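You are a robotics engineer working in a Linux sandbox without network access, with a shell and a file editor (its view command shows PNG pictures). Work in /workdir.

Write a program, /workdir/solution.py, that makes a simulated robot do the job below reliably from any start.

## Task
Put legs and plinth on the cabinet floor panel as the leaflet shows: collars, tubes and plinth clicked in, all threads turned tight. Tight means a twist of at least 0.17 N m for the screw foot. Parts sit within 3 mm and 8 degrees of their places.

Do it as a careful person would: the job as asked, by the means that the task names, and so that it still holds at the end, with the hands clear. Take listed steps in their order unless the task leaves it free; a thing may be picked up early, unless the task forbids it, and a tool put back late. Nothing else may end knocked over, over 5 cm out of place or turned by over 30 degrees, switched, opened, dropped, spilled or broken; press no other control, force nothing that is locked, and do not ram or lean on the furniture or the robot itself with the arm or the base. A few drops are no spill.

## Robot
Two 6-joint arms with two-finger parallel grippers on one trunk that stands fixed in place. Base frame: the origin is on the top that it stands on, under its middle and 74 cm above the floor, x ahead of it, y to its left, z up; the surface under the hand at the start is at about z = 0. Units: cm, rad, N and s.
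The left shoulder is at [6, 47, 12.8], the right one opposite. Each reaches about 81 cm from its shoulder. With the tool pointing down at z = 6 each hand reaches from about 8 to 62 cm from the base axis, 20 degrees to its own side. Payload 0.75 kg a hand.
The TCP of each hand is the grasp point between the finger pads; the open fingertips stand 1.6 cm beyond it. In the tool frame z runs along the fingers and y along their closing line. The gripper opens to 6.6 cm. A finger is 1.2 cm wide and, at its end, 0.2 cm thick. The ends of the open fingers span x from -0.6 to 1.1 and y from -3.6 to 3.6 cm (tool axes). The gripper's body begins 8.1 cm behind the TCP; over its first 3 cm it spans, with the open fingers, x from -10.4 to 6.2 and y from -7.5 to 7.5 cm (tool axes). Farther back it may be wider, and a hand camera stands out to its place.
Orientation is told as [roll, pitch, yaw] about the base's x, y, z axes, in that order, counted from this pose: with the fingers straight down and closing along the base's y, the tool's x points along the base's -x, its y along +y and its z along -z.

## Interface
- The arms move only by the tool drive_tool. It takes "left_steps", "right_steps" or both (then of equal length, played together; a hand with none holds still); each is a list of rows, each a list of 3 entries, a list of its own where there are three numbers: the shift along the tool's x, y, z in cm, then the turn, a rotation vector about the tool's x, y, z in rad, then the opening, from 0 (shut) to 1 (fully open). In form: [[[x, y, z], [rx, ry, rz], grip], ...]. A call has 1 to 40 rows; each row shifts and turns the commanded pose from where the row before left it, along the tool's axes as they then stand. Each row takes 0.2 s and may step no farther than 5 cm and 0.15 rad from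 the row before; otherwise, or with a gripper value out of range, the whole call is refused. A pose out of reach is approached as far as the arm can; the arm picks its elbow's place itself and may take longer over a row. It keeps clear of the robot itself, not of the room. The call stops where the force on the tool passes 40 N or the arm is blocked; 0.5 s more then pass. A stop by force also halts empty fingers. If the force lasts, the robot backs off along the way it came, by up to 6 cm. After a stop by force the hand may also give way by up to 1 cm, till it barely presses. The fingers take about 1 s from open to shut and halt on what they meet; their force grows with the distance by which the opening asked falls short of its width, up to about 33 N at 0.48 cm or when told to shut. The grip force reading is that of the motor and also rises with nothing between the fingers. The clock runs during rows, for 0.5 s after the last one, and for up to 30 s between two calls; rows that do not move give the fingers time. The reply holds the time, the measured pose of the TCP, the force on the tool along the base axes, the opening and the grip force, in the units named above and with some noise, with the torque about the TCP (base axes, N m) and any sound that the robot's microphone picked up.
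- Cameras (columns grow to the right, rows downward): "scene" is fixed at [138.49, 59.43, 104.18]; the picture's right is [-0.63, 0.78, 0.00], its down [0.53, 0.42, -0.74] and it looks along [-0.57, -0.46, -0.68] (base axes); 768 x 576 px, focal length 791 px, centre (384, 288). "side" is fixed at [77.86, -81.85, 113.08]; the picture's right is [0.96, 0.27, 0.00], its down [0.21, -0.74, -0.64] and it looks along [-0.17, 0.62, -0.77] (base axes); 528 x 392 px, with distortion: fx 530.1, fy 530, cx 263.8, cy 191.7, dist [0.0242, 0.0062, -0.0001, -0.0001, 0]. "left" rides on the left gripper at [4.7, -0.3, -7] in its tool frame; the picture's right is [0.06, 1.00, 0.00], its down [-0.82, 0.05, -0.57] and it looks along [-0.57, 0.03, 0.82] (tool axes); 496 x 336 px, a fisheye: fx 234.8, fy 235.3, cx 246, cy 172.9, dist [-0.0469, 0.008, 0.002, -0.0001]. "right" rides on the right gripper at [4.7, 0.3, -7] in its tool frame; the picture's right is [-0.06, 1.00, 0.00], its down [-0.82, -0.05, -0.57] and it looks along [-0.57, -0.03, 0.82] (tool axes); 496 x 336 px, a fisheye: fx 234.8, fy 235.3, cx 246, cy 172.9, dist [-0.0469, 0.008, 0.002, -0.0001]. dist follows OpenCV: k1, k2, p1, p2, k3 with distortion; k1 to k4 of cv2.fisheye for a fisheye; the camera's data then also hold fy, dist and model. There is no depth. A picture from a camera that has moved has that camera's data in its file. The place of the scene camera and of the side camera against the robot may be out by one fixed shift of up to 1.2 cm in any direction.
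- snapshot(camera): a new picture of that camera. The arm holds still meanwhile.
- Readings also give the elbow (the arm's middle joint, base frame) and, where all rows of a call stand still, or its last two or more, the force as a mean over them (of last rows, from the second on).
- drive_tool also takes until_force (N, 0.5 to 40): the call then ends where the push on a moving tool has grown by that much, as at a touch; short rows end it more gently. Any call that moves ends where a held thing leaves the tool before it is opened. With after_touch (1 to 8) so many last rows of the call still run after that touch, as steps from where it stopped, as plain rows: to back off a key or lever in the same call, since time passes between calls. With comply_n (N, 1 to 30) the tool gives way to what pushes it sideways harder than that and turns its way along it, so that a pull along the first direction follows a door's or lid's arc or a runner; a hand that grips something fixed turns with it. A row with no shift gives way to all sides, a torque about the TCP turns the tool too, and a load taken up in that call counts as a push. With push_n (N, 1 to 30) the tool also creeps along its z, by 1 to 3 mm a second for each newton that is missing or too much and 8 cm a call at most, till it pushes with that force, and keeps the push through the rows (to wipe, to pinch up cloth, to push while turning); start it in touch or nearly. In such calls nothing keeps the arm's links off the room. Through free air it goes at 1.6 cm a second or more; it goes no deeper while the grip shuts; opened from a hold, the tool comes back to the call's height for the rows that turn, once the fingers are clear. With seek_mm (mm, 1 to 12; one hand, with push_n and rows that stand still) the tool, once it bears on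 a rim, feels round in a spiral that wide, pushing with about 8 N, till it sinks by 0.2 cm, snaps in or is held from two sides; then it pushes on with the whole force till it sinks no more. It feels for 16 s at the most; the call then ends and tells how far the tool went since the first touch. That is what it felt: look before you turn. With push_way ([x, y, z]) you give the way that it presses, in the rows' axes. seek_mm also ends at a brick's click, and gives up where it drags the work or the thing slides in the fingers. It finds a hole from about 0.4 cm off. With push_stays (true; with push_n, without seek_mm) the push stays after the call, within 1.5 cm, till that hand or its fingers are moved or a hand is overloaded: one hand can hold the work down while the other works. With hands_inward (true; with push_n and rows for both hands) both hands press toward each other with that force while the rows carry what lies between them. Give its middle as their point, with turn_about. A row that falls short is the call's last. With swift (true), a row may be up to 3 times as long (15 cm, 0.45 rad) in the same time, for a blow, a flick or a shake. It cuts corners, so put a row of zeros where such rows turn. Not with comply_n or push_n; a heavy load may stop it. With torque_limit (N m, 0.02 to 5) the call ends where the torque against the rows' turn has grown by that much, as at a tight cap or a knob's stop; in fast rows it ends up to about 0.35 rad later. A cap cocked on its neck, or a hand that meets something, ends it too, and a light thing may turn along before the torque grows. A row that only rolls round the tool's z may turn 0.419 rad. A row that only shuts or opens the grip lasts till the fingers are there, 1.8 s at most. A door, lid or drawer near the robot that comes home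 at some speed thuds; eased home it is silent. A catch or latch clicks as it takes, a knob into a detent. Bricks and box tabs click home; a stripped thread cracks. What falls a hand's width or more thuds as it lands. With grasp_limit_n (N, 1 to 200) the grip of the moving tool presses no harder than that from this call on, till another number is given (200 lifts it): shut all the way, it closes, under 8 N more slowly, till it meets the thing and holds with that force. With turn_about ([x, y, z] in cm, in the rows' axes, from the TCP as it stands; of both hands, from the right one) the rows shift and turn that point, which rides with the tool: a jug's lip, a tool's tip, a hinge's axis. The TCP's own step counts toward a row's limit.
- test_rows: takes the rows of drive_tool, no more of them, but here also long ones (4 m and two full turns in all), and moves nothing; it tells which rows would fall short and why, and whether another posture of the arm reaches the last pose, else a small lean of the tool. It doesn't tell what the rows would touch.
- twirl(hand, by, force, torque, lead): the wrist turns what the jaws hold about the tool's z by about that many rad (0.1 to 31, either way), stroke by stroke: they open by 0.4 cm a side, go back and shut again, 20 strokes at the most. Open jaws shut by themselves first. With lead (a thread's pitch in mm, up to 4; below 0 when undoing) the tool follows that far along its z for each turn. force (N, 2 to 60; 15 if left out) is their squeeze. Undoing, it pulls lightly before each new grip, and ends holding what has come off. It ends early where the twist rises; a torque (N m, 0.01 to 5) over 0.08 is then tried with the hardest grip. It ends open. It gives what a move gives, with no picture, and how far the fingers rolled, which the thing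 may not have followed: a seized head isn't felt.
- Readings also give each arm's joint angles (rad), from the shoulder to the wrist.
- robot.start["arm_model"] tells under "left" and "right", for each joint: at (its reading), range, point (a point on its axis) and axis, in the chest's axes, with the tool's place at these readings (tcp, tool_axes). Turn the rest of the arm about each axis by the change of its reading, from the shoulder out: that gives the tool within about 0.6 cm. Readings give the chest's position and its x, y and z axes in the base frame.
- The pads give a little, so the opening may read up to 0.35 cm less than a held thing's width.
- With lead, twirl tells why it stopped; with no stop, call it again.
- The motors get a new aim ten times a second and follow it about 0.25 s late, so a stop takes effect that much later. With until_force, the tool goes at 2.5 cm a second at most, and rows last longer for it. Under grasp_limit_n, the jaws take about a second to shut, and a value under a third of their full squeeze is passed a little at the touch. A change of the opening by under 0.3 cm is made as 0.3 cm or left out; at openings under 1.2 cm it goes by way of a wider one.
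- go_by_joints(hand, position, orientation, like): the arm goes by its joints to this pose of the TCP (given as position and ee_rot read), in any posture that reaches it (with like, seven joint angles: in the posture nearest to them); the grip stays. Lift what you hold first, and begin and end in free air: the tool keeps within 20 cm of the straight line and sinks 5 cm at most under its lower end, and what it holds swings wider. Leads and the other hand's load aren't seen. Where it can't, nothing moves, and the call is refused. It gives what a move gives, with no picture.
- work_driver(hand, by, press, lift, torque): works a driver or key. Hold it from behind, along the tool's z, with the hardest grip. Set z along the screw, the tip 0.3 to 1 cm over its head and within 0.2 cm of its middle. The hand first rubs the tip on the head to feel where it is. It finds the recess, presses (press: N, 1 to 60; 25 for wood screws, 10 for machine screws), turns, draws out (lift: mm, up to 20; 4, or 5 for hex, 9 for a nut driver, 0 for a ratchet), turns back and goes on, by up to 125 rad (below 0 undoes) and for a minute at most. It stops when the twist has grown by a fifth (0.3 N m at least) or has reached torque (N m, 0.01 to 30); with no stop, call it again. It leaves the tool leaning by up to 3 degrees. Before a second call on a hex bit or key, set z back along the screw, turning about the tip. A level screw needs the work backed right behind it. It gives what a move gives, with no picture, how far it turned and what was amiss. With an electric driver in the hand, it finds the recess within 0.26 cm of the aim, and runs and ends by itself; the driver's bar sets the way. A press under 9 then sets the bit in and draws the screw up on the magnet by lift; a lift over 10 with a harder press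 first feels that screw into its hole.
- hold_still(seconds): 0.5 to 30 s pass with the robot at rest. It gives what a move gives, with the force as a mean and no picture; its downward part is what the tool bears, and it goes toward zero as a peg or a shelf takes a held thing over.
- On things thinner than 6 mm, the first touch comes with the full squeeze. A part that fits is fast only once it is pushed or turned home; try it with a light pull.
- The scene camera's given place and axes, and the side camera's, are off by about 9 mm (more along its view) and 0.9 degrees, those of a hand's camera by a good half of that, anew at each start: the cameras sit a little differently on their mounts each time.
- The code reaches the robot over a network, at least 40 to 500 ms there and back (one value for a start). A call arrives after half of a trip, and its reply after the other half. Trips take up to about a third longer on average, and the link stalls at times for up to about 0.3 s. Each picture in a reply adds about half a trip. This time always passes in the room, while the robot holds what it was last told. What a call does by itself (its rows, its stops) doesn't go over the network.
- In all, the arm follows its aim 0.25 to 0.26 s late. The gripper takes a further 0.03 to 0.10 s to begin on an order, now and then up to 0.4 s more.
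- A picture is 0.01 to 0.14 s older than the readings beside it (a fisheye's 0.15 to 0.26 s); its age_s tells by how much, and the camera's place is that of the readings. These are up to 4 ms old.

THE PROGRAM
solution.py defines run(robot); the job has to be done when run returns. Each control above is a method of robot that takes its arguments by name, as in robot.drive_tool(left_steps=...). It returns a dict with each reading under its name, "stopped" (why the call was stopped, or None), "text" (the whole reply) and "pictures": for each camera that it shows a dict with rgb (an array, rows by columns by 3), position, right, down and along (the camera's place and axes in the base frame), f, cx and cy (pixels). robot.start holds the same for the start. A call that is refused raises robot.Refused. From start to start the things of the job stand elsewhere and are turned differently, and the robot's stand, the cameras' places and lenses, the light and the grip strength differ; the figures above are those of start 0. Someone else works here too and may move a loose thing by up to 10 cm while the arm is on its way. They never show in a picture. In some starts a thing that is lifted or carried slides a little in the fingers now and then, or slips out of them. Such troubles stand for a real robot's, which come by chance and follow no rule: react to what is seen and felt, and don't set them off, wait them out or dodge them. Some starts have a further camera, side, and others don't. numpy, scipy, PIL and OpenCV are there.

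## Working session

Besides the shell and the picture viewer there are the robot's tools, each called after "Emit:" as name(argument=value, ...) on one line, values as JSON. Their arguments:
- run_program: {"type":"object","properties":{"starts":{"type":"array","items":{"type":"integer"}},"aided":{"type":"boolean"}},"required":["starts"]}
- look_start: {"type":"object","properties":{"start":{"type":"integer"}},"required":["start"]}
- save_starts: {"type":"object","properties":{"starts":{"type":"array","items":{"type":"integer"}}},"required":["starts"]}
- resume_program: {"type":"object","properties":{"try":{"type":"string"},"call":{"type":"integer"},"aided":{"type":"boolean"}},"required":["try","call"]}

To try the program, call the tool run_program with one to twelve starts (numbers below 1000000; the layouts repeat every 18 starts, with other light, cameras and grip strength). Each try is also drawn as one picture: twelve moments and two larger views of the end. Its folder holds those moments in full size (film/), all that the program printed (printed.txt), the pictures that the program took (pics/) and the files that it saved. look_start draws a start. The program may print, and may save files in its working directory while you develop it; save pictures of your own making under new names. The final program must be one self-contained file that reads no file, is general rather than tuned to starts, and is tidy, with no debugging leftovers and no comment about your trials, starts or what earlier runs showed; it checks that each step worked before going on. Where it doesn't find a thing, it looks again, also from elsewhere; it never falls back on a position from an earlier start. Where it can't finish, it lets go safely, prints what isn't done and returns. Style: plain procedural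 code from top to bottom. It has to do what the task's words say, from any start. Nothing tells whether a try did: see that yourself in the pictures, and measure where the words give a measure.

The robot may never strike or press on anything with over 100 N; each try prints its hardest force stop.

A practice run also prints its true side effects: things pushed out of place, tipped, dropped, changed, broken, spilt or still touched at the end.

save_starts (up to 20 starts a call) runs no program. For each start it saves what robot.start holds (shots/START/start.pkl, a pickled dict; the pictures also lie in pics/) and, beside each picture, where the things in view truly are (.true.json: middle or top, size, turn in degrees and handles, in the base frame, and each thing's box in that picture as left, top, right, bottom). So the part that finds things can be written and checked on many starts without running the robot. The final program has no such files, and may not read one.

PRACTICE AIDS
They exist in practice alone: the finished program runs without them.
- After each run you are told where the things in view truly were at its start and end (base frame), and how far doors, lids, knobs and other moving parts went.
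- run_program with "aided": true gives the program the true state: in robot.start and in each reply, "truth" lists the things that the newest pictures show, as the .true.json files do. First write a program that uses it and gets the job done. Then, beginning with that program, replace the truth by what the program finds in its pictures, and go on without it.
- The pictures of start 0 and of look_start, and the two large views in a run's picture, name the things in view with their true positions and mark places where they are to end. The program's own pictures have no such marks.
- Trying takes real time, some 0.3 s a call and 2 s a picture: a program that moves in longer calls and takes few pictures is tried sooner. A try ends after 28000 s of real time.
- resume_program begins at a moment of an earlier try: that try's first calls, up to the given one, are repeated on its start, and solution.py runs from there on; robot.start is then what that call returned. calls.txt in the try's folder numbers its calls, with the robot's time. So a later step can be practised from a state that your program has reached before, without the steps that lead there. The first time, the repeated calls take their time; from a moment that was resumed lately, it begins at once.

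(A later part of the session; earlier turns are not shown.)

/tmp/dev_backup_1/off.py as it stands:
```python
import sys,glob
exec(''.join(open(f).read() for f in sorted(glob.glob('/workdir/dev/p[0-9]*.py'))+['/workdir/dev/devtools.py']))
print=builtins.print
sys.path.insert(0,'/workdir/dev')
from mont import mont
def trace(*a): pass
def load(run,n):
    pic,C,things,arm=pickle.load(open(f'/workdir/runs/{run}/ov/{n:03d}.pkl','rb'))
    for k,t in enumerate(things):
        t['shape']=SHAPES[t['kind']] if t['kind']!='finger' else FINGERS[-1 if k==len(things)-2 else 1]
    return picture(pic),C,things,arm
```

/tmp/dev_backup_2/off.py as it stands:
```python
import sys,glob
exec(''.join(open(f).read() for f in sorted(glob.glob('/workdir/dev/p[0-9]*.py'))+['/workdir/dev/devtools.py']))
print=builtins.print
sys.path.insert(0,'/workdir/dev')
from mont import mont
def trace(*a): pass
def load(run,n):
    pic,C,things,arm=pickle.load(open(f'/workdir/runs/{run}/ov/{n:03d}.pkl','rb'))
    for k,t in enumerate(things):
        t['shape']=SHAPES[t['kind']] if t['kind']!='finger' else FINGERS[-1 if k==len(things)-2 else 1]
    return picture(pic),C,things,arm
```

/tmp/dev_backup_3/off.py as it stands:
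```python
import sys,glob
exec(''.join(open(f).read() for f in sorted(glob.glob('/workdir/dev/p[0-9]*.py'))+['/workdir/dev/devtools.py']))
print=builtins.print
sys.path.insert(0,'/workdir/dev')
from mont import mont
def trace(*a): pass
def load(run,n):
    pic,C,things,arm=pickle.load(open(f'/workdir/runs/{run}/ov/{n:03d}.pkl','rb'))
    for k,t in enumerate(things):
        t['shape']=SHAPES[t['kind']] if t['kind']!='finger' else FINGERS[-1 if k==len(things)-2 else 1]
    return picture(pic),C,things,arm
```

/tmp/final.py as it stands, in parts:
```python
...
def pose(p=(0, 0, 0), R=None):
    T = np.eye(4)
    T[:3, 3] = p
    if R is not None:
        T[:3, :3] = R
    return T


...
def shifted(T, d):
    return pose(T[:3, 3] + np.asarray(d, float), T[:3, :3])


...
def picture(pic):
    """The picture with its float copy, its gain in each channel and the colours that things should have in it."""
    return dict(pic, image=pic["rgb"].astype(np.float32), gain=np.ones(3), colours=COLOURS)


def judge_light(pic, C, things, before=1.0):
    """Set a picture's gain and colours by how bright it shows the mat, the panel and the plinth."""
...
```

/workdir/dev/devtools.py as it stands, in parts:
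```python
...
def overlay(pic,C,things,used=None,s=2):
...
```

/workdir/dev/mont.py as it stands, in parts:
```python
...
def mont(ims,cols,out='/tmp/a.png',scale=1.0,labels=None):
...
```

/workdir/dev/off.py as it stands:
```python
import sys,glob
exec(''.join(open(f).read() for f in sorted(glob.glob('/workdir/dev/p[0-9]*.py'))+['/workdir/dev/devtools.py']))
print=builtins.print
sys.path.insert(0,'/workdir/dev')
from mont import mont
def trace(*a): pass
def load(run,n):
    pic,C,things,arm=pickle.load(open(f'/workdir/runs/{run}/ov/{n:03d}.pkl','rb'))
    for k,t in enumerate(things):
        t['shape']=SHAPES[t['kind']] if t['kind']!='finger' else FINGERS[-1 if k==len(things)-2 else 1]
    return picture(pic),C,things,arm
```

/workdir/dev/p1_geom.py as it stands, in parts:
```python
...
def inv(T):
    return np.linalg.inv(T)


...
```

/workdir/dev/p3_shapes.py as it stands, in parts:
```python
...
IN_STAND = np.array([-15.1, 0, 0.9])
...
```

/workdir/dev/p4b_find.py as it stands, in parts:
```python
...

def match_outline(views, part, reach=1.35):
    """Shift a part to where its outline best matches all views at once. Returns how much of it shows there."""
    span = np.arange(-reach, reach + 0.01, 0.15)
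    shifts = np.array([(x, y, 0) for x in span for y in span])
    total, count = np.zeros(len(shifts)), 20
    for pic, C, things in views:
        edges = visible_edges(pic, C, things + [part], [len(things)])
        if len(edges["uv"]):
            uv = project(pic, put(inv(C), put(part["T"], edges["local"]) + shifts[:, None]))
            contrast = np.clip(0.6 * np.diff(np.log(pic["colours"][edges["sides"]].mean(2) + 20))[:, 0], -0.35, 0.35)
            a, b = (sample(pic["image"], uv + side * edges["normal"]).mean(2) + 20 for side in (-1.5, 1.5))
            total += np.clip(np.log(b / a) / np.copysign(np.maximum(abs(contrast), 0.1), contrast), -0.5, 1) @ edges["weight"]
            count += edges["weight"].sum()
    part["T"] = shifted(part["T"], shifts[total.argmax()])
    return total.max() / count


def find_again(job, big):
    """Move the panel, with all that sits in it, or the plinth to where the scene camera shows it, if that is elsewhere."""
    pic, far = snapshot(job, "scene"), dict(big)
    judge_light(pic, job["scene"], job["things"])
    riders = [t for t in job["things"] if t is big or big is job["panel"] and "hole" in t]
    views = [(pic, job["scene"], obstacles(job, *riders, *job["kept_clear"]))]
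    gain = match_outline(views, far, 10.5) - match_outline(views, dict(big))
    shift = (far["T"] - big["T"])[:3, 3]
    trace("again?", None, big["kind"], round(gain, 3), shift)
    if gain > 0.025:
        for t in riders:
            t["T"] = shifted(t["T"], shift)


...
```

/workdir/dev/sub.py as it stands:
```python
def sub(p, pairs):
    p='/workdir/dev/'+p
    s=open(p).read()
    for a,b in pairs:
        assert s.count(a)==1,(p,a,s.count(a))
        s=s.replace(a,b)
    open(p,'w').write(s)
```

View /tmp/a.png

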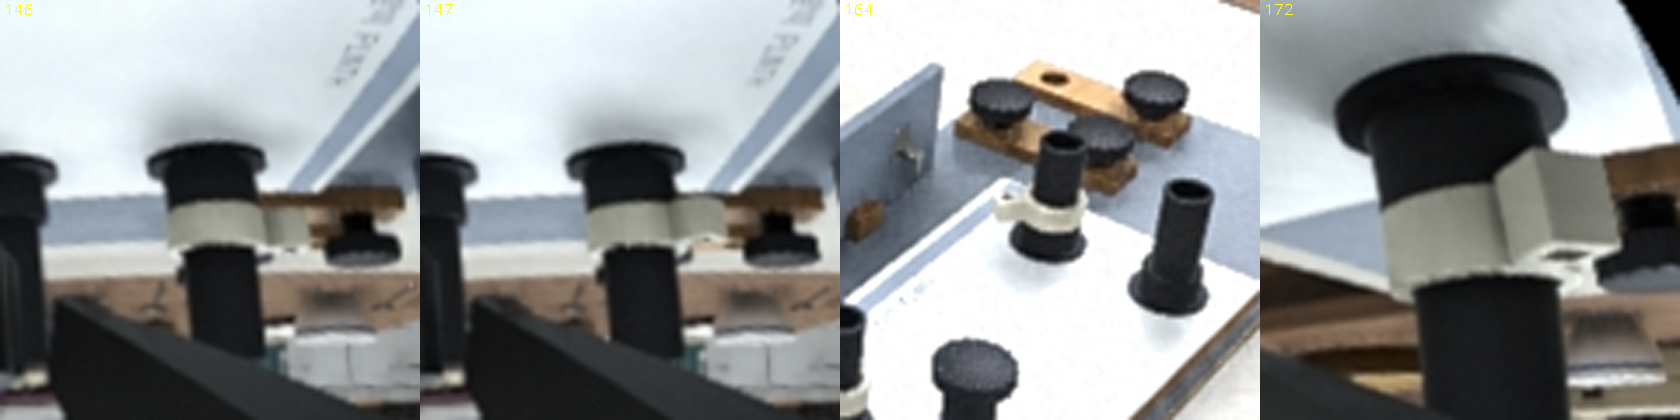

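```bash
cd /workdir; sed -n '338,378p' runs/032_start2/log.txt | cut -c1-200; echo ......; sed -n '305,336p;455,466p' runs/032_start17/log.txt | grep -v "look #" | cut -c1-330; echo .....; sed -n '1120,1134p' runs/032_start4/log.txt | cut -c1-200
```

```text
  shows tube [26.78 25.  ]
  look #74 t=537.3 seen [176. 140.] change [-0.01 -0.01  0.01] [-0. -0. -0.] gain 1.45
  shows tube [47. 47.]
  shows tube [37.36 34.49]
    trim [-0.2  -0.02 -0.07] [0.2 0.3 0. ]
  look #75 t=539.9 seen [173. 128.] change [-0.04  0.02  0.02] [0.  0.1 0. ] gain 1.48
  shows tube [55. 37.]
  shows tube [42.89 41.89]
    trim [ 0.   -0.02  0.01] [ 0.  -0.2  0.2]
  took tube 3.24 [55. 37.] [ 3.62 -0.    3.36]
FAULT panel shifted
  look #76 t=549.1 seen [191.  13.] change [0.01 0.01 0.  ] [ 0. -0. -0.] gain 1.64
Setback: the right hand's picture does not match the kit.
   TRUTH clip [63.5, 31.7, 1.7] y90; clip [63.6, 40.7, 1.7] y90; collar [55.6, 18.9, 3.4] y155; tube [65.1, 18.9, 7.2] y175; foot [52.5, 31.7, 3.0] y90; collar [65.1, -8.1, 3.4] y128; tube [62.1, -5.1
  look #78 t=564.2 seen [203. 125.] change [-2.93  2.89  0.03] [-0.2 -0.1  0.2] gain 1.11
  refit #79 t=564.2 seen [30. 23.] change [ 0.03 -0.08  0.14] [-3.2  2.4  0. ] gain 1.11
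    trim [ 0.   -0.01  0.  ] [ 0.5 -0.3 -0.2]
  landed tube [ 0.18  0.11  0.22  0.01  0.01 -0.  ]
  drive t 574.6 [ 68.23 -21.58  14.13] F [-3.3, -1.0, -8.4] w 5.15  ['heard: thud']
  again? panel 0.372 [ 3.  -4.2  0. ]
  again? plinth 0.0 [ 0.   -0.15  0.  ]
  look #80 t=579.7 seen [771. 641.] change [ 0.11  0.08 -0.84] [ 0.2  0.3 -0.1] gain 1.13
  look #81 t=587.2 seen [268. 262.] change [-0.01 -0.01  0.03] [-0.  -0.   0.1] gain 1.07
  look #82 t=591.2 seen [309. 246.] change [0.01 0.02 0.03] [-0.   0.1  0. ] gain 1.03
  look #83 t=598.1 seen [294.  77.] change [ 1.05 -1.14  0.4 ] [-2.7 -1.7 -3.5] gain 1.33
Looking from elsewhere, as the right hand's picture does not match the kit.
  look #84 t=602.2 seen [155. 118.] change [ 2.83 -2.46  0.12] [ 0.   0.5 -0.6] gain 1.46
  look #85 t=605.0 seen [771. 631.] change [ 0.17  0.08 -0.87] [ 0.2  0.3 -0.1] gain 1.14
  found clip [65.48 31.18  0.9 ] 0 0.91
  found tube [ 52.53 -39.57   0.  ] 0 0.88
  found tube [ 60.33 -39.54   0.  ] 0 0.82
  found clip [65.44 40.18  0.9 ] 0 0.8
  found foot [53.54 40.08  0.9 ] 0 0.8
  found foot [44.84 40.04  0.9 ] 0 0.8
  found foot [44.88 31.04  0.9 ] 0 0.73
  found foot [53.58 30.93  0.9 ] 0 0.73
  look #86 t=605.0 seen [1001.  885.] change [ 0.07  0.16 -0.78] [ 0.2  0.3 -0.1] gain 1.14
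  look #87 t=614.1 seen [536. 520.] change [-0.01  0.01  0.02] [ 0. -0. -0.] gain 1.34
  look #88 t=617.6 seen [628. 563.] change [ 0.05 -0.02 -0.  ] [0.  0.1 0. ] gain 1.07
  look #89 t=624.7 seen [291. 260.] change [-0.08 -0.03  0.08] [-0.1  0.1 -0.1] gain 1.49
  look #90 t=628.3 seen [467. 416.] change [-0.02 -0.12 -0.1 ] [ 0.2  0.2 -0. ] gain 1.29
......
  shows tube [30.2  29.54]
  shows tube [54.45 53.45]
    trim [-0.04  0.09 -0.19] [ 0.   0.2 -0.1]
  shows tube [58. 39.]
    trim [-0.07 -0.12  0.01] [-0.1  0.1  0.1]
  took tube 3.24 [58. 39.] [ 3.73 -0.    3.22]
FAULT drop tube 5
Setback: a tube has slipped out of the right hand.
   TRUTH clip [63.5, 31.7, 1.7] y90; clip [63.5, 40.7, 1.7] y90; collar [55.4, 19.0, 3.4] y147; tube [64.9, 19.0, 7.2] y166; foot [52.5, 31.7, 3.0] y90; collar [65.0, -8.0, 3.4] y129; tube [43.1, -30.9, 5.0] y92; foot [43.8, 31.7, 3.0] y90; collar [55.5, -8.0, 3.4] y97; tube [54.9, -39.3, 4.1] y75; foot [52.5, 40.7, 3.0] y90; co
  again? panel 0.009 [-0.15 -1.5   0.  ]
  again? plinth 0.059 [9.3 1.5 0. ]
  found clip [62.93 31.72  0.9 ] 0 0.89
  found tube [ 45.38 -39.14   0.  ] 0 0.85
  found tube [ 53.18 -39.29   0.  ] 0 0.83
  found clip [62.93 40.72  0.9 ] 0 0.82
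  found tube [ 41.48 -30.89   0.9 ] 0 0.82
  found foot [50.93 40.66  0.9 ] 0 0.82
  found foot [42.23 40.66  0.9 ] 0 0.81
  found foot [50.93 31.66  0.9 ] 0 0.8
  found foot [42.23 31.66  0.9 ] 0 0.77
CHECKPOINT before_tube1x t 565.7
CARRY t=559.5 right tube [ 41.48 -30.89   0.9 ] -> [63.36 -8.01  3.09] {'cost': 0.61, 'tilt': 0.9, 'from': 0.0, 'to': 0.65}
  shows tube [59.96 59.96]
  press [-0.06 -0.03  0.17] [-11.52   7.79  10.09]
  press [-0.04 -0.04  0.14] [10.38 -7.02 26.24]
  press [-0.05 -0.04  0.16] [ 2.06 -0.95 18.34]
  press [-0.04 -0.05  0.14] [ 8.56 -6.68 26.44]
  press [-0.04 -0.06  0.14] [ 7.6  -5.62 26.95]
  press [-0.03 -0.06  0.14] [-4.39  2.99 23.83]
  drive t 788.6 [53.82 18.99  8.22] F [2.6, -1.7, 30.9] w 3.21  ['heard: snap']
  pressed 1 [-0.09 -0.05  0.02] [-1.76, 2.19, 27.38]
The tube 3 has clicked in.
CHECKPOINT before_tube0 t 796.5
Setback: no hand can take a tube to its place.
   TRUTH clip [63.5, 31.7, 1.7] y90; clip [63.5, 40.7, 1.7] y90; collar [55.4, 19.0, 3.4] y147; tube [64.9, 19.0, 7.2] y166; foot [52.5, 31.7, 3.0] y90; collar [65.0, -8.0, 3.4] y130; tube [65.0, -8.0, 7.2] y130; foot [43.8, 31.7, 3.0] y90; collar [55.5, -8.0, 3.4] y97; tube [54.9, -39.3, 4.1] y75; foot [52.5, 40.7, 3.0] y90; co
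.....
FAULT plinth shifted
  look #275 t=2219.2 seen [405. 354.] change [ 0.04 -0.    0.02] [-0.   0.1 -0.1] gain 0.93
  shows plinth [91.63 80.71]
  look #276 t=2221.3 seen [353. 294.] change [0.03 0.02 0.01] [-0.   0.1 -0. ] gain 0.95
  shows plinth [78.57 65.94]
    trim [-0.04 -0.06 -0.02] [-0.2 -0.2  0.3]
  look #277 t=2223.4 seen [244. 173.] change [-0.01 -0.   -0.03] [-0.  0.  0.] gain 0.98
  shows plinth [52.06 16.  ]
    trim [-0.08 -0.03  0.19] [ 0.  -0.2 -0.1]
  took plinth 1.15 [52.06 16.  ] [2.66 2.2  5.02]
  drive t 2227.9 [42.75  1.81 15.54] F [0.1, 0.8, -0.5] w 0.0 stopped in row 8 (left hand): the held thing left the tool; the commanded pose is now the  []
Setback: a plinth has slipped out of the left hand.
   TRUTH clip [53.8, -8.1, 5.9] y88; clip [54.9, 18.9, 5.9] y90; collar [55.8, 18.9, 3.4] y171; tube [65.3, 18.5, 7.2] y164; foot [55.8, 18.9, 10.6] y33; collar [64.2, -8.5, 3.4] y127; tube [64.2, -8.
  again? panel 0.0 [0.3 1.2 0. ]
  again? plinth 0.412 [3.3 9.  0. ]
```

```bash
cd /workdir; grep -h "again?" runs/032_*/log.txt | sort | uniq -c | sort -k4,4 -k5,5n | awk '{printf "%s; ", $0} END {print ""}' | tr -s ' '; sed -n 1,24p runs/032_start17/log.txt | cut -c1-150
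```

```text
 1 again? panel 0.0 [ 0. -0.3 0. ]; 1 again? panel 0.0 [ 0.3 -0.15 0. ]; 1 again? panel 0.0 [-0.15 -0.15 0. ]; 1 again? panel 0.0 [0. 0.15 0. ]; 1 again? panel 0.0 [0. 1.2 0. ]; 1 again? panel 0.0 [0.15 0. 0. ]; 1 again? panel 0.0 [0.3 1.2 0. ]; 1 again? plinth 0.0 [ 0. -0.45 0. ]; 1 again? plinth 0.0 [ 0. -0.3 0. ]; 1 again? plinth 0.0 [ 0.3 -0.15 0. ]; 1 again? plinth 0.0 [-0.15 0.75 0. ]; 1 again? plinth 0.0 [0.9 0.9 0. ]; 2 again? panel 0.0 [ 0. -0.15 0. ]; 2 again? panel 0.0 [ 0.3 -1.35 0. ]; 2 again? panel 0.0 [-0.15 0. 0. ]; 2 again? panel 0.0 [-0.15 1.05 0. ]; 2 again? panel 0.0 [0.15 0.3 0. ]; 2 again? panel 0.0 [0.15 1.2 0. ]; 2 again? panel 0.0 [0.15 1.35 0. ]; 2 again? plinth 0.0 [ 0.15 -0.3 0. ]; 2 again? plinth 0.0 [ 0.15 -0.45 0. ]; 2 again? plinth 0.0 [-0.15 0. 0. ]; 2 again? plinth 0.0 [-0.15 -0.15 0. ]; 2 again? plinth 0.0 [-0.15 -0.3 0. ]; 2 again? plinth 0.0 [0. 0.75 0. ]; 2 again? plinth 0.0 [0.15 0. 0. ]; 3 again? panel 0.0 [ 0.15 -1.35 0. ]; 3 again? panel 0.0 [0.3 1.35 0. ]; 3 again? plinth 0.0 [ 0.15 -0.15 0. ]; 3 again? plinth 0.0 [-0.3 0.9 0. ]; 3 again? plinth 0.0 [0. 1.35 0. ]; 3 again? plinth 0.0 [0.45 0. 0. ]; 4 again? panel 0.0 [0. 1.05 0. ]; 4 again? panel 0.0 [0.3 1.05 0. ]; 4 again? plinth 0.0 [0. 0. 0.]; 5 again? panel 0.0 [0. 0. 0.]; 6 again? plinth 0.0 [ 0. -0.15 0. ]; 1 again? panel 0.009 [-0.15 -1.5 0. ]; 1 again? panel 0.009 [-2.25 -2.25 0. ]; 1 again? panel 0.01 [-2.25 -2.55 0. ]; 1 again? panel 0.012 [-2.4 -2.55 0. ]; 1 again? panel 0.017 [-2.4 -2.7 0. ]; 1 again? plinth 0.05 [1.5 2.4 0. ]; 1 again? plinth 0.059 [9.3 1.5 0. ]; 1 again? plinth 0.131 [-0.15 3.9 0. ]; 1 again? plinth 0.269 [ 1.95 -1.95 0. ]; 1 again? panel 0.28 [ 3.15 -4.2 0. ]; 1 again? panel 0.365 [ 2.85 -1.65 0. ]; 1 again? panel 0.37 [ 3. -3. 0.];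 1 again? panel 0.372 [ 3. -4.2 0. ]; 1 again? plinth 0.412 [3.3 9. 0. ]; 1 again? plinth 0.421 [7.35 5.4 0. ]; 1 again? plinth 0.483 [5.85 3.9 0. ]; 1 again? plinth 0.489 [4.8 6.3 0. ]; 
MODE 2
  kit [57.58  5.46  2.7 ] 0.004319869891488091 [211, 103, 15, 26, 26, 16, 21, 16, 18, 20, 4, 8] [[155.0, 155.0], [97.0, 56.0], [52.0, 52.0]] [1.13 1.1
  look #1 t=0 seen [356. 311.] change [-0.28 -0.29 -0.57] [ 0.4 -0.6 -0. ] gain 1.18
  mount [np.float64(0.9)]
  mount [np.float64(0.65), np.float64(0.81)]
  look #2 t=9.2 seen [356. 305.] change [-0.25 -0.29 -0.55] [ 0.4 -0.6 -0. ] gain 1.16
  look #3 t=15.2 seen [277. 258.] change [-1.61  0.2   0.05] [-3.   2.2  1.9] gain 1.04
  look #4 t=19.6 seen [276. 193.] change [-0.22  0.04  0.11] [-0.2  0.3  0. ] gain 1.21
  look #5 t=26.7 seen [272. 247.] change [-1.93 -0.1   0.21] [ 3.6 -0.3  0.2] gain 0.94
  look #6 t=31.1 seen [120.  88.] change [-0.34  0.2   0.03] [0.5 0.3 0.2] gain 1.04
  look #7 t=33.8 seen [304. 262.] change [-0.52 -0.48 -0.35] [ 0.5 -0.8 -0.1] gain 1.12
  found clip [62.93 31.57  0.9 ] 0 0.87
  found collar [ 49.43 -20.39   0.9 ] 0 0.84
  found clip [62.93 40.57  0.9 ] 0 0.82
  found foot [50.93 40.66  0.9 ] 0 0.82
  found foot [42.23 40.66  0.9 ] 0 0.82
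  found foot [50.93 31.66  0.9 ] 0 0.82
  found collar [ 41.63 -29.39   0.9 ] 0 0.8
  found tube [ 41.63 -20.54   0.9 ] 0 0.82
  found tube [ 65.03 -29.68   0.9 ] 0 0.74
  found foot [42.23 31.66  0.9 ] 0 0.77
  found tube [ 56.93 -20.54   0.9 ] 0 0.73
  found tube [ 49.43 -29.54   0.9 ] 0 0.76
  found collar [ 65.18 -20.38   0.9 ] 0 0.84
```

```bash
cd /workdir/dev; grep -A3 "again? panel" ../runs/032_start17/log.txt | cut -c1-120 | head -14; python3 - <<'E'
exec(open('off.py').read())
import re
L=open('/workdir/runs/032_start17/log.txt').read()
n=int(re.search(r'again\? plinth.*\n  look #(\d+)',L)[1])
pic,C,things,arm=load('032_start17',n)
C1=load('032_start17',1)[1]
things[2]['T']=load('032_start17',1)[2][2]['T']
judge_light(pic,C1,things); print(pic['gain'])
mont([overlay(pic,C1,things)[400:900,500:1300],overlay(pic,C,things)[400:900,500:1300]],2)
for CC in (C1,C):
  for k in (0,2):
    big=things[k]; rest=[t for t in things if t is not big and not (k==0 and 'hole' in t)]
    print([round(match_outline([(pic,CC,rest)],dict(big,T=shifted(big['T'],[0,y,0])),0),2) for y in np.arange(-1.8,1.9,.3)])
E
```

```text
  again? panel 0.009 [-0.15 -1.5   0.  ]
  again? plinth 0.059 [9.3 1.5 0. ]
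  look #67 t=533.2 seen [375. 238.] change [-0.27 -0.51 -0.5 ] [ 0.5 -0.7 -0.2] gain 1.24
  look #68 t=541.0 seen [353. 211.] change [-0.01  0.    0.02] [-0.   0.1  0. ] gain 1.01
--
  again? panel 0.017 [-2.4 -2.7  0. ]
  again? plinth 0.0 [0.45 0.   0.  ]
  look #101 t=802.8 seen [388. 267.] change [-0.54 -0.74 -0.25] [ 0.6 -0.8 -0.2] gain 1.24
  look #102 t=810.1 seen [375. 210.] change [-0.02 -0.01  0.06] [-0.1  0.  -0. ] gain 1.05
--
  again? panel 0.01 [-2.25 -2.55  0.  ]
  again? plinth 0.0 [0.45 0.   0.  ]
  look #108 t=828.8 seen [388. 268.] change [-0.61 -0.75 -0.23] [ 0.6 -0.9 -0.2] gain 1.22
  look #109 t=845.4 seen [379. 214.] change [-0.03 -0.    0.03] [0. 0. 0.] gain 1.02
[1.18 1.16 1.15]
[np.float64(0.56), np.float64(0.6), np.float64(0.56), np.float64(0.5), np.float64(0.37), np.float64(0.46), np.float64(0.5), np.float64(0.47), np.float64(0.45), np.float64(0.52), np.float64(0.56), np.float64(0.58), np.float64(0.49)]
[np.float64(0.63), np.float64(0.64), np.float64(0.64), np.float64(0.66), np.float64(0.67), np.float64(0.67), np.float64(0.66), np.float64(0.66), np.float64(0.66), np.float64(0.66), np.float64(0.65), np.float64(0.65), np.float64(0.65)]
[np.float64(0.56), np.float64(0.58), np.float64(0.54), np.float64(0.48), np.float64(0.35), np.float64(0.48), np.float64(0.51), np.float64(0.46), np.float64(0.44), np.float64(0.53), np.float64(0.57), np.float64(0.57), np.float64(0.49)]
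[np.float64(0.63), np.float64(0.64), np.float64(0.65), np.float64(0.66), np.float64(0.67), np.float64(0.67), np.float64(0.67), np.float64(0.67), np.float64(0.66), np.float64(0.66), np.float64(0.66), np.float64(0.65), np.float64(0.65)]
```

View /tmp/a.png

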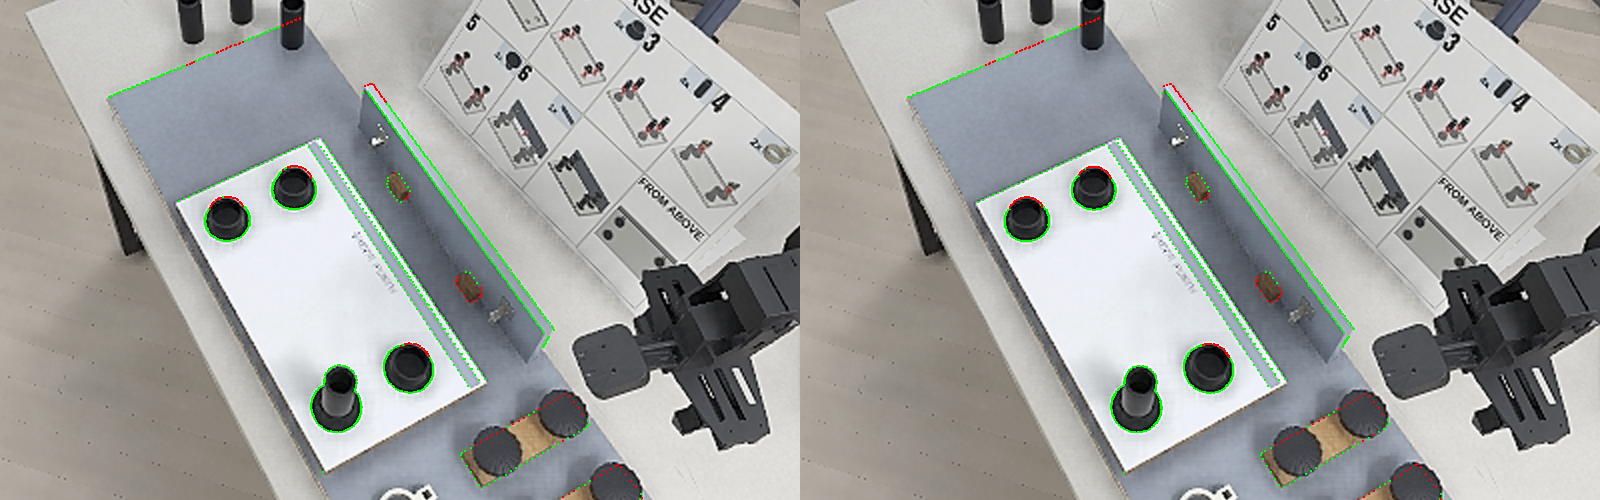

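```bash
cd /workdir/dev; python3 - <<'E'
from sub import sub
sub('p4b_find.py',[('''def match_outline(views, part, reach=1.35):
    """Shift a part to where its outline best matches all views at once. Returns how much of it shows there."""
    span = np.arange(-reach, reach + 0.01, 0.15)
    shifts = np.array([(x, y, 0) for x in span for y in span])
''','''def match_outline(views, part, reach=(1.35, 1.35)):
    """Shift a part, within a reach along its own axes, to where its outline best matches all views at once.

    Returns how much of it shows there."""
    xs, ys = (np.arange(-r, r + 0.01, 0.15) for r in reach)
    shifts = np.array([(x, y, 0) for x in xs for y in ys]) @ part["T"][:3, :3].T
'''),
('''    gain = match_outline(views, far, 10.5) - match_outline(views, dict(big))
''','''    gain = match_outline(views, far, (10.5 if big is job["panel"] else 0.45, 10.5)) - match_outline(views, dict(big))
''')])
E
cat > t29.py <<'E'
from off import *
import re,time,off
rnd=np.random.default_rng(int(sys.argv[1]))
def trace(w,arm,*a):
    if w=='again?': LAST.append(a)
off.trace=trace
rows=[]
for d in sorted(glob.glob('/workdir/runs/031_*')+glob.glob('/workdir/runs/025_*')+glob.glob('/workdir/runs/032_*'))[int(sys.argv[1])::2]:
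    run=d.split('/')[-1]
    looks=[int(m[1]) for l in open(d+'/log.txt') for m in [re.match(r'  look #(\d+)',l)] if m]
    sc=[]
    for n in looks:
        if os.path.getsize(f'{d}/ov/{n:03d}.pkl')<1.3e6: continue
        pic,C,things,arm=load(run,n)
        if not any(t.get('held') for t in things) and abs(things[2]['T'][2,3]-3.6)<.2 and np.linalg.norm((inv(things[1]['T'])@things[2]['T'])[:3,3]-IN_STAND)<.7: sc.append(n)
    for n in sc[1::2][:5]:
        r=[]
        for dy in (0,rnd.choice([-1,1])*rnd.uniform(2.5,9)):
            pic,C,things,arm=load(run,n)
            job={'things':things,'panel':things[0],'board':things[1],'plinth':things[2],'scene':load(run,sc[0])[1],'kept_clear':[]}
            off.snapshot=lambda job,cam:picture(pic); LAST=[]
            things[2]['T']=things[2]['T']@pose([0,dy,0])
            find_again(job,job['plinth']); r+=[LAST[0][1],LAST[0][2][1]+dy]
            if dy==0: find_again(job,job['panel']); r+=[LAST[1][1]]
        rows.append(r+[int(run[9:]),n])
pickle.dump(rows,open(f'/tmp/t29_{sys.argv[1]}.pkl','wb'))
E
(python3 t29.py 0 & python3 t29.py 1; wait); python3 - <<'E'
import pickle,numpy as np
np.set_printoptions(suppress=True,precision=3)
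a=np.array(pickle.load(open('/tmp/t29_0.pkl','rb'))+pickle.load(open('/tmp/t29_1.pkl','rb')))
print(len(a)); print('plinth false gain',np.sort(a[:,0])[-8:]); print('panel false gain',np.sort(a[:,2])[-8:])
print('plinth true gain',np.percentile(a[:,3],[0,5,10,25,50]),'err',np.percentile(abs(a[:,4]),[50,75,90,95,100]))
E
```

```text
103
plinth false gain [0.    0.    0.    0.    0.    0.    0.019 0.067]
panel false gain [0.    0.    0.    0.    0.    0.    0.002 0.016]
plinth true gain [0.006 0.063 0.072 0.115 0.167] err [ 0.125  0.223  0.324  0.433 15.103]
```

```bash
cd /workdir; ls; ls dev; wc -l dev/p*.py; cat dev/build.sh; cat dev/final.py; cat dev/head.txt
```

```text
dev
pics
runs
shots
solution.py
start0
an1.py
an10.py
an11.py
an12.py
an2.py
an3.py
an4.py
an5.py
an6.py
an7.py
an8.py
an9.py
ba.py
build.sh
cp.sh
devtools.py
dv.py
e1.py
e10.py
e11.py
e12.py
e13.py
e14.py
e15.py
e16.py
e17.py
e2.py
e3.py
e4.py
e5.py
e6.py
e7.py
e8.py
e9.py
explore2.py
final.py
fing.py
head.txt
holes0.py
mont.py
off.py
old_screw.txt
p1_geom.py
p2_kin.py
p3_shapes.py
p4_fit.py
p4b_find.py
p5_arm.py
p6_move.py
p7_plan.py
p8_steps.py
p8t_screw.py
p9_job.py
parts.py
plot.py
scr.py
scr2.py
seq.py
sub.py
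summ.py
t1.py
t10.py
t11.py
t12.py
t13.py
t14.py
t15.py
t16.py
t17.py
t18.py
t19.py
t2.py
t20.py
t21.py
t22.py
t23.py
t24.py
t25.py
t26.py
t27.py
t28.py
t29.py
t3.py
t4.py
t5.py
t6.py
t7.py
t8.py
t9.py
  123 dev/p1_geom.py
   47 dev/p2_kin.py
  196 dev/p3_shapes.py
  188 dev/p4_fit.py
  180 dev/p4b_find.py
  186 dev/p5_arm.py
  229 dev/p6_move.py
  179 dev/p7_plan.py
  249 dev/p8_steps.py
  133 dev/p8t_screw.py
  139 dev/p9_job.py
   37 dev/parts.py
   23 dev/plot.py
 1909 total
#!/bin/bash
# usage: build.sh experiment.py  -> solution.py with the development helpers
cd /workdir; cat dev/p[0-9]*.py dev/devtools.py $1 > solution.py; python3 -c "import ast;ast.parse(open('solution.py').read())"
# builds the tidy program: final.py [out]
import glob,sys,re,ast
src=''.join(open(f).read() for f in sorted(glob.glob('/workdir/dev/p[0-9]*.py')))
lines=[l for l in src.split('\n') if not l.strip().startswith('trace(') and not l.endswith('# dev')]
src='\n'.join(lines)
src=re.sub(r'\n*(# -{20,} [^\n]*)\n+',r'\n\n\n\1\n\n',src)
src=re.sub(r'(# -{20,} [^\n]*)\n\n(def |class )',r'\1\n\n\2',src)
src=open('/workdir/dev/head.txt').read()+src.lstrip('\n').rstrip('\n')+'\n'
ast.parse(src); assert not re.search(r'(?<!np\.)trace\(',src)
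open(sys.argv[1] if len(sys.argv)>1 else '/workdir/solution.py','w').write(src)
print(len(src.split('\n')),'lines')
"""Fit four legs and the plinth to the cabinet floor panel.

The kit's parts are modelled as simple solids and fitted to the edges in the cameras' pictures. Each picture from a hand
also corrects the model of that arm, whose joints are soft. Collars, tubes and the plinth are pressed till they click,
clips are slid over their tubes, and feet are turned down till they bear the twist that is asked for.
"""
```

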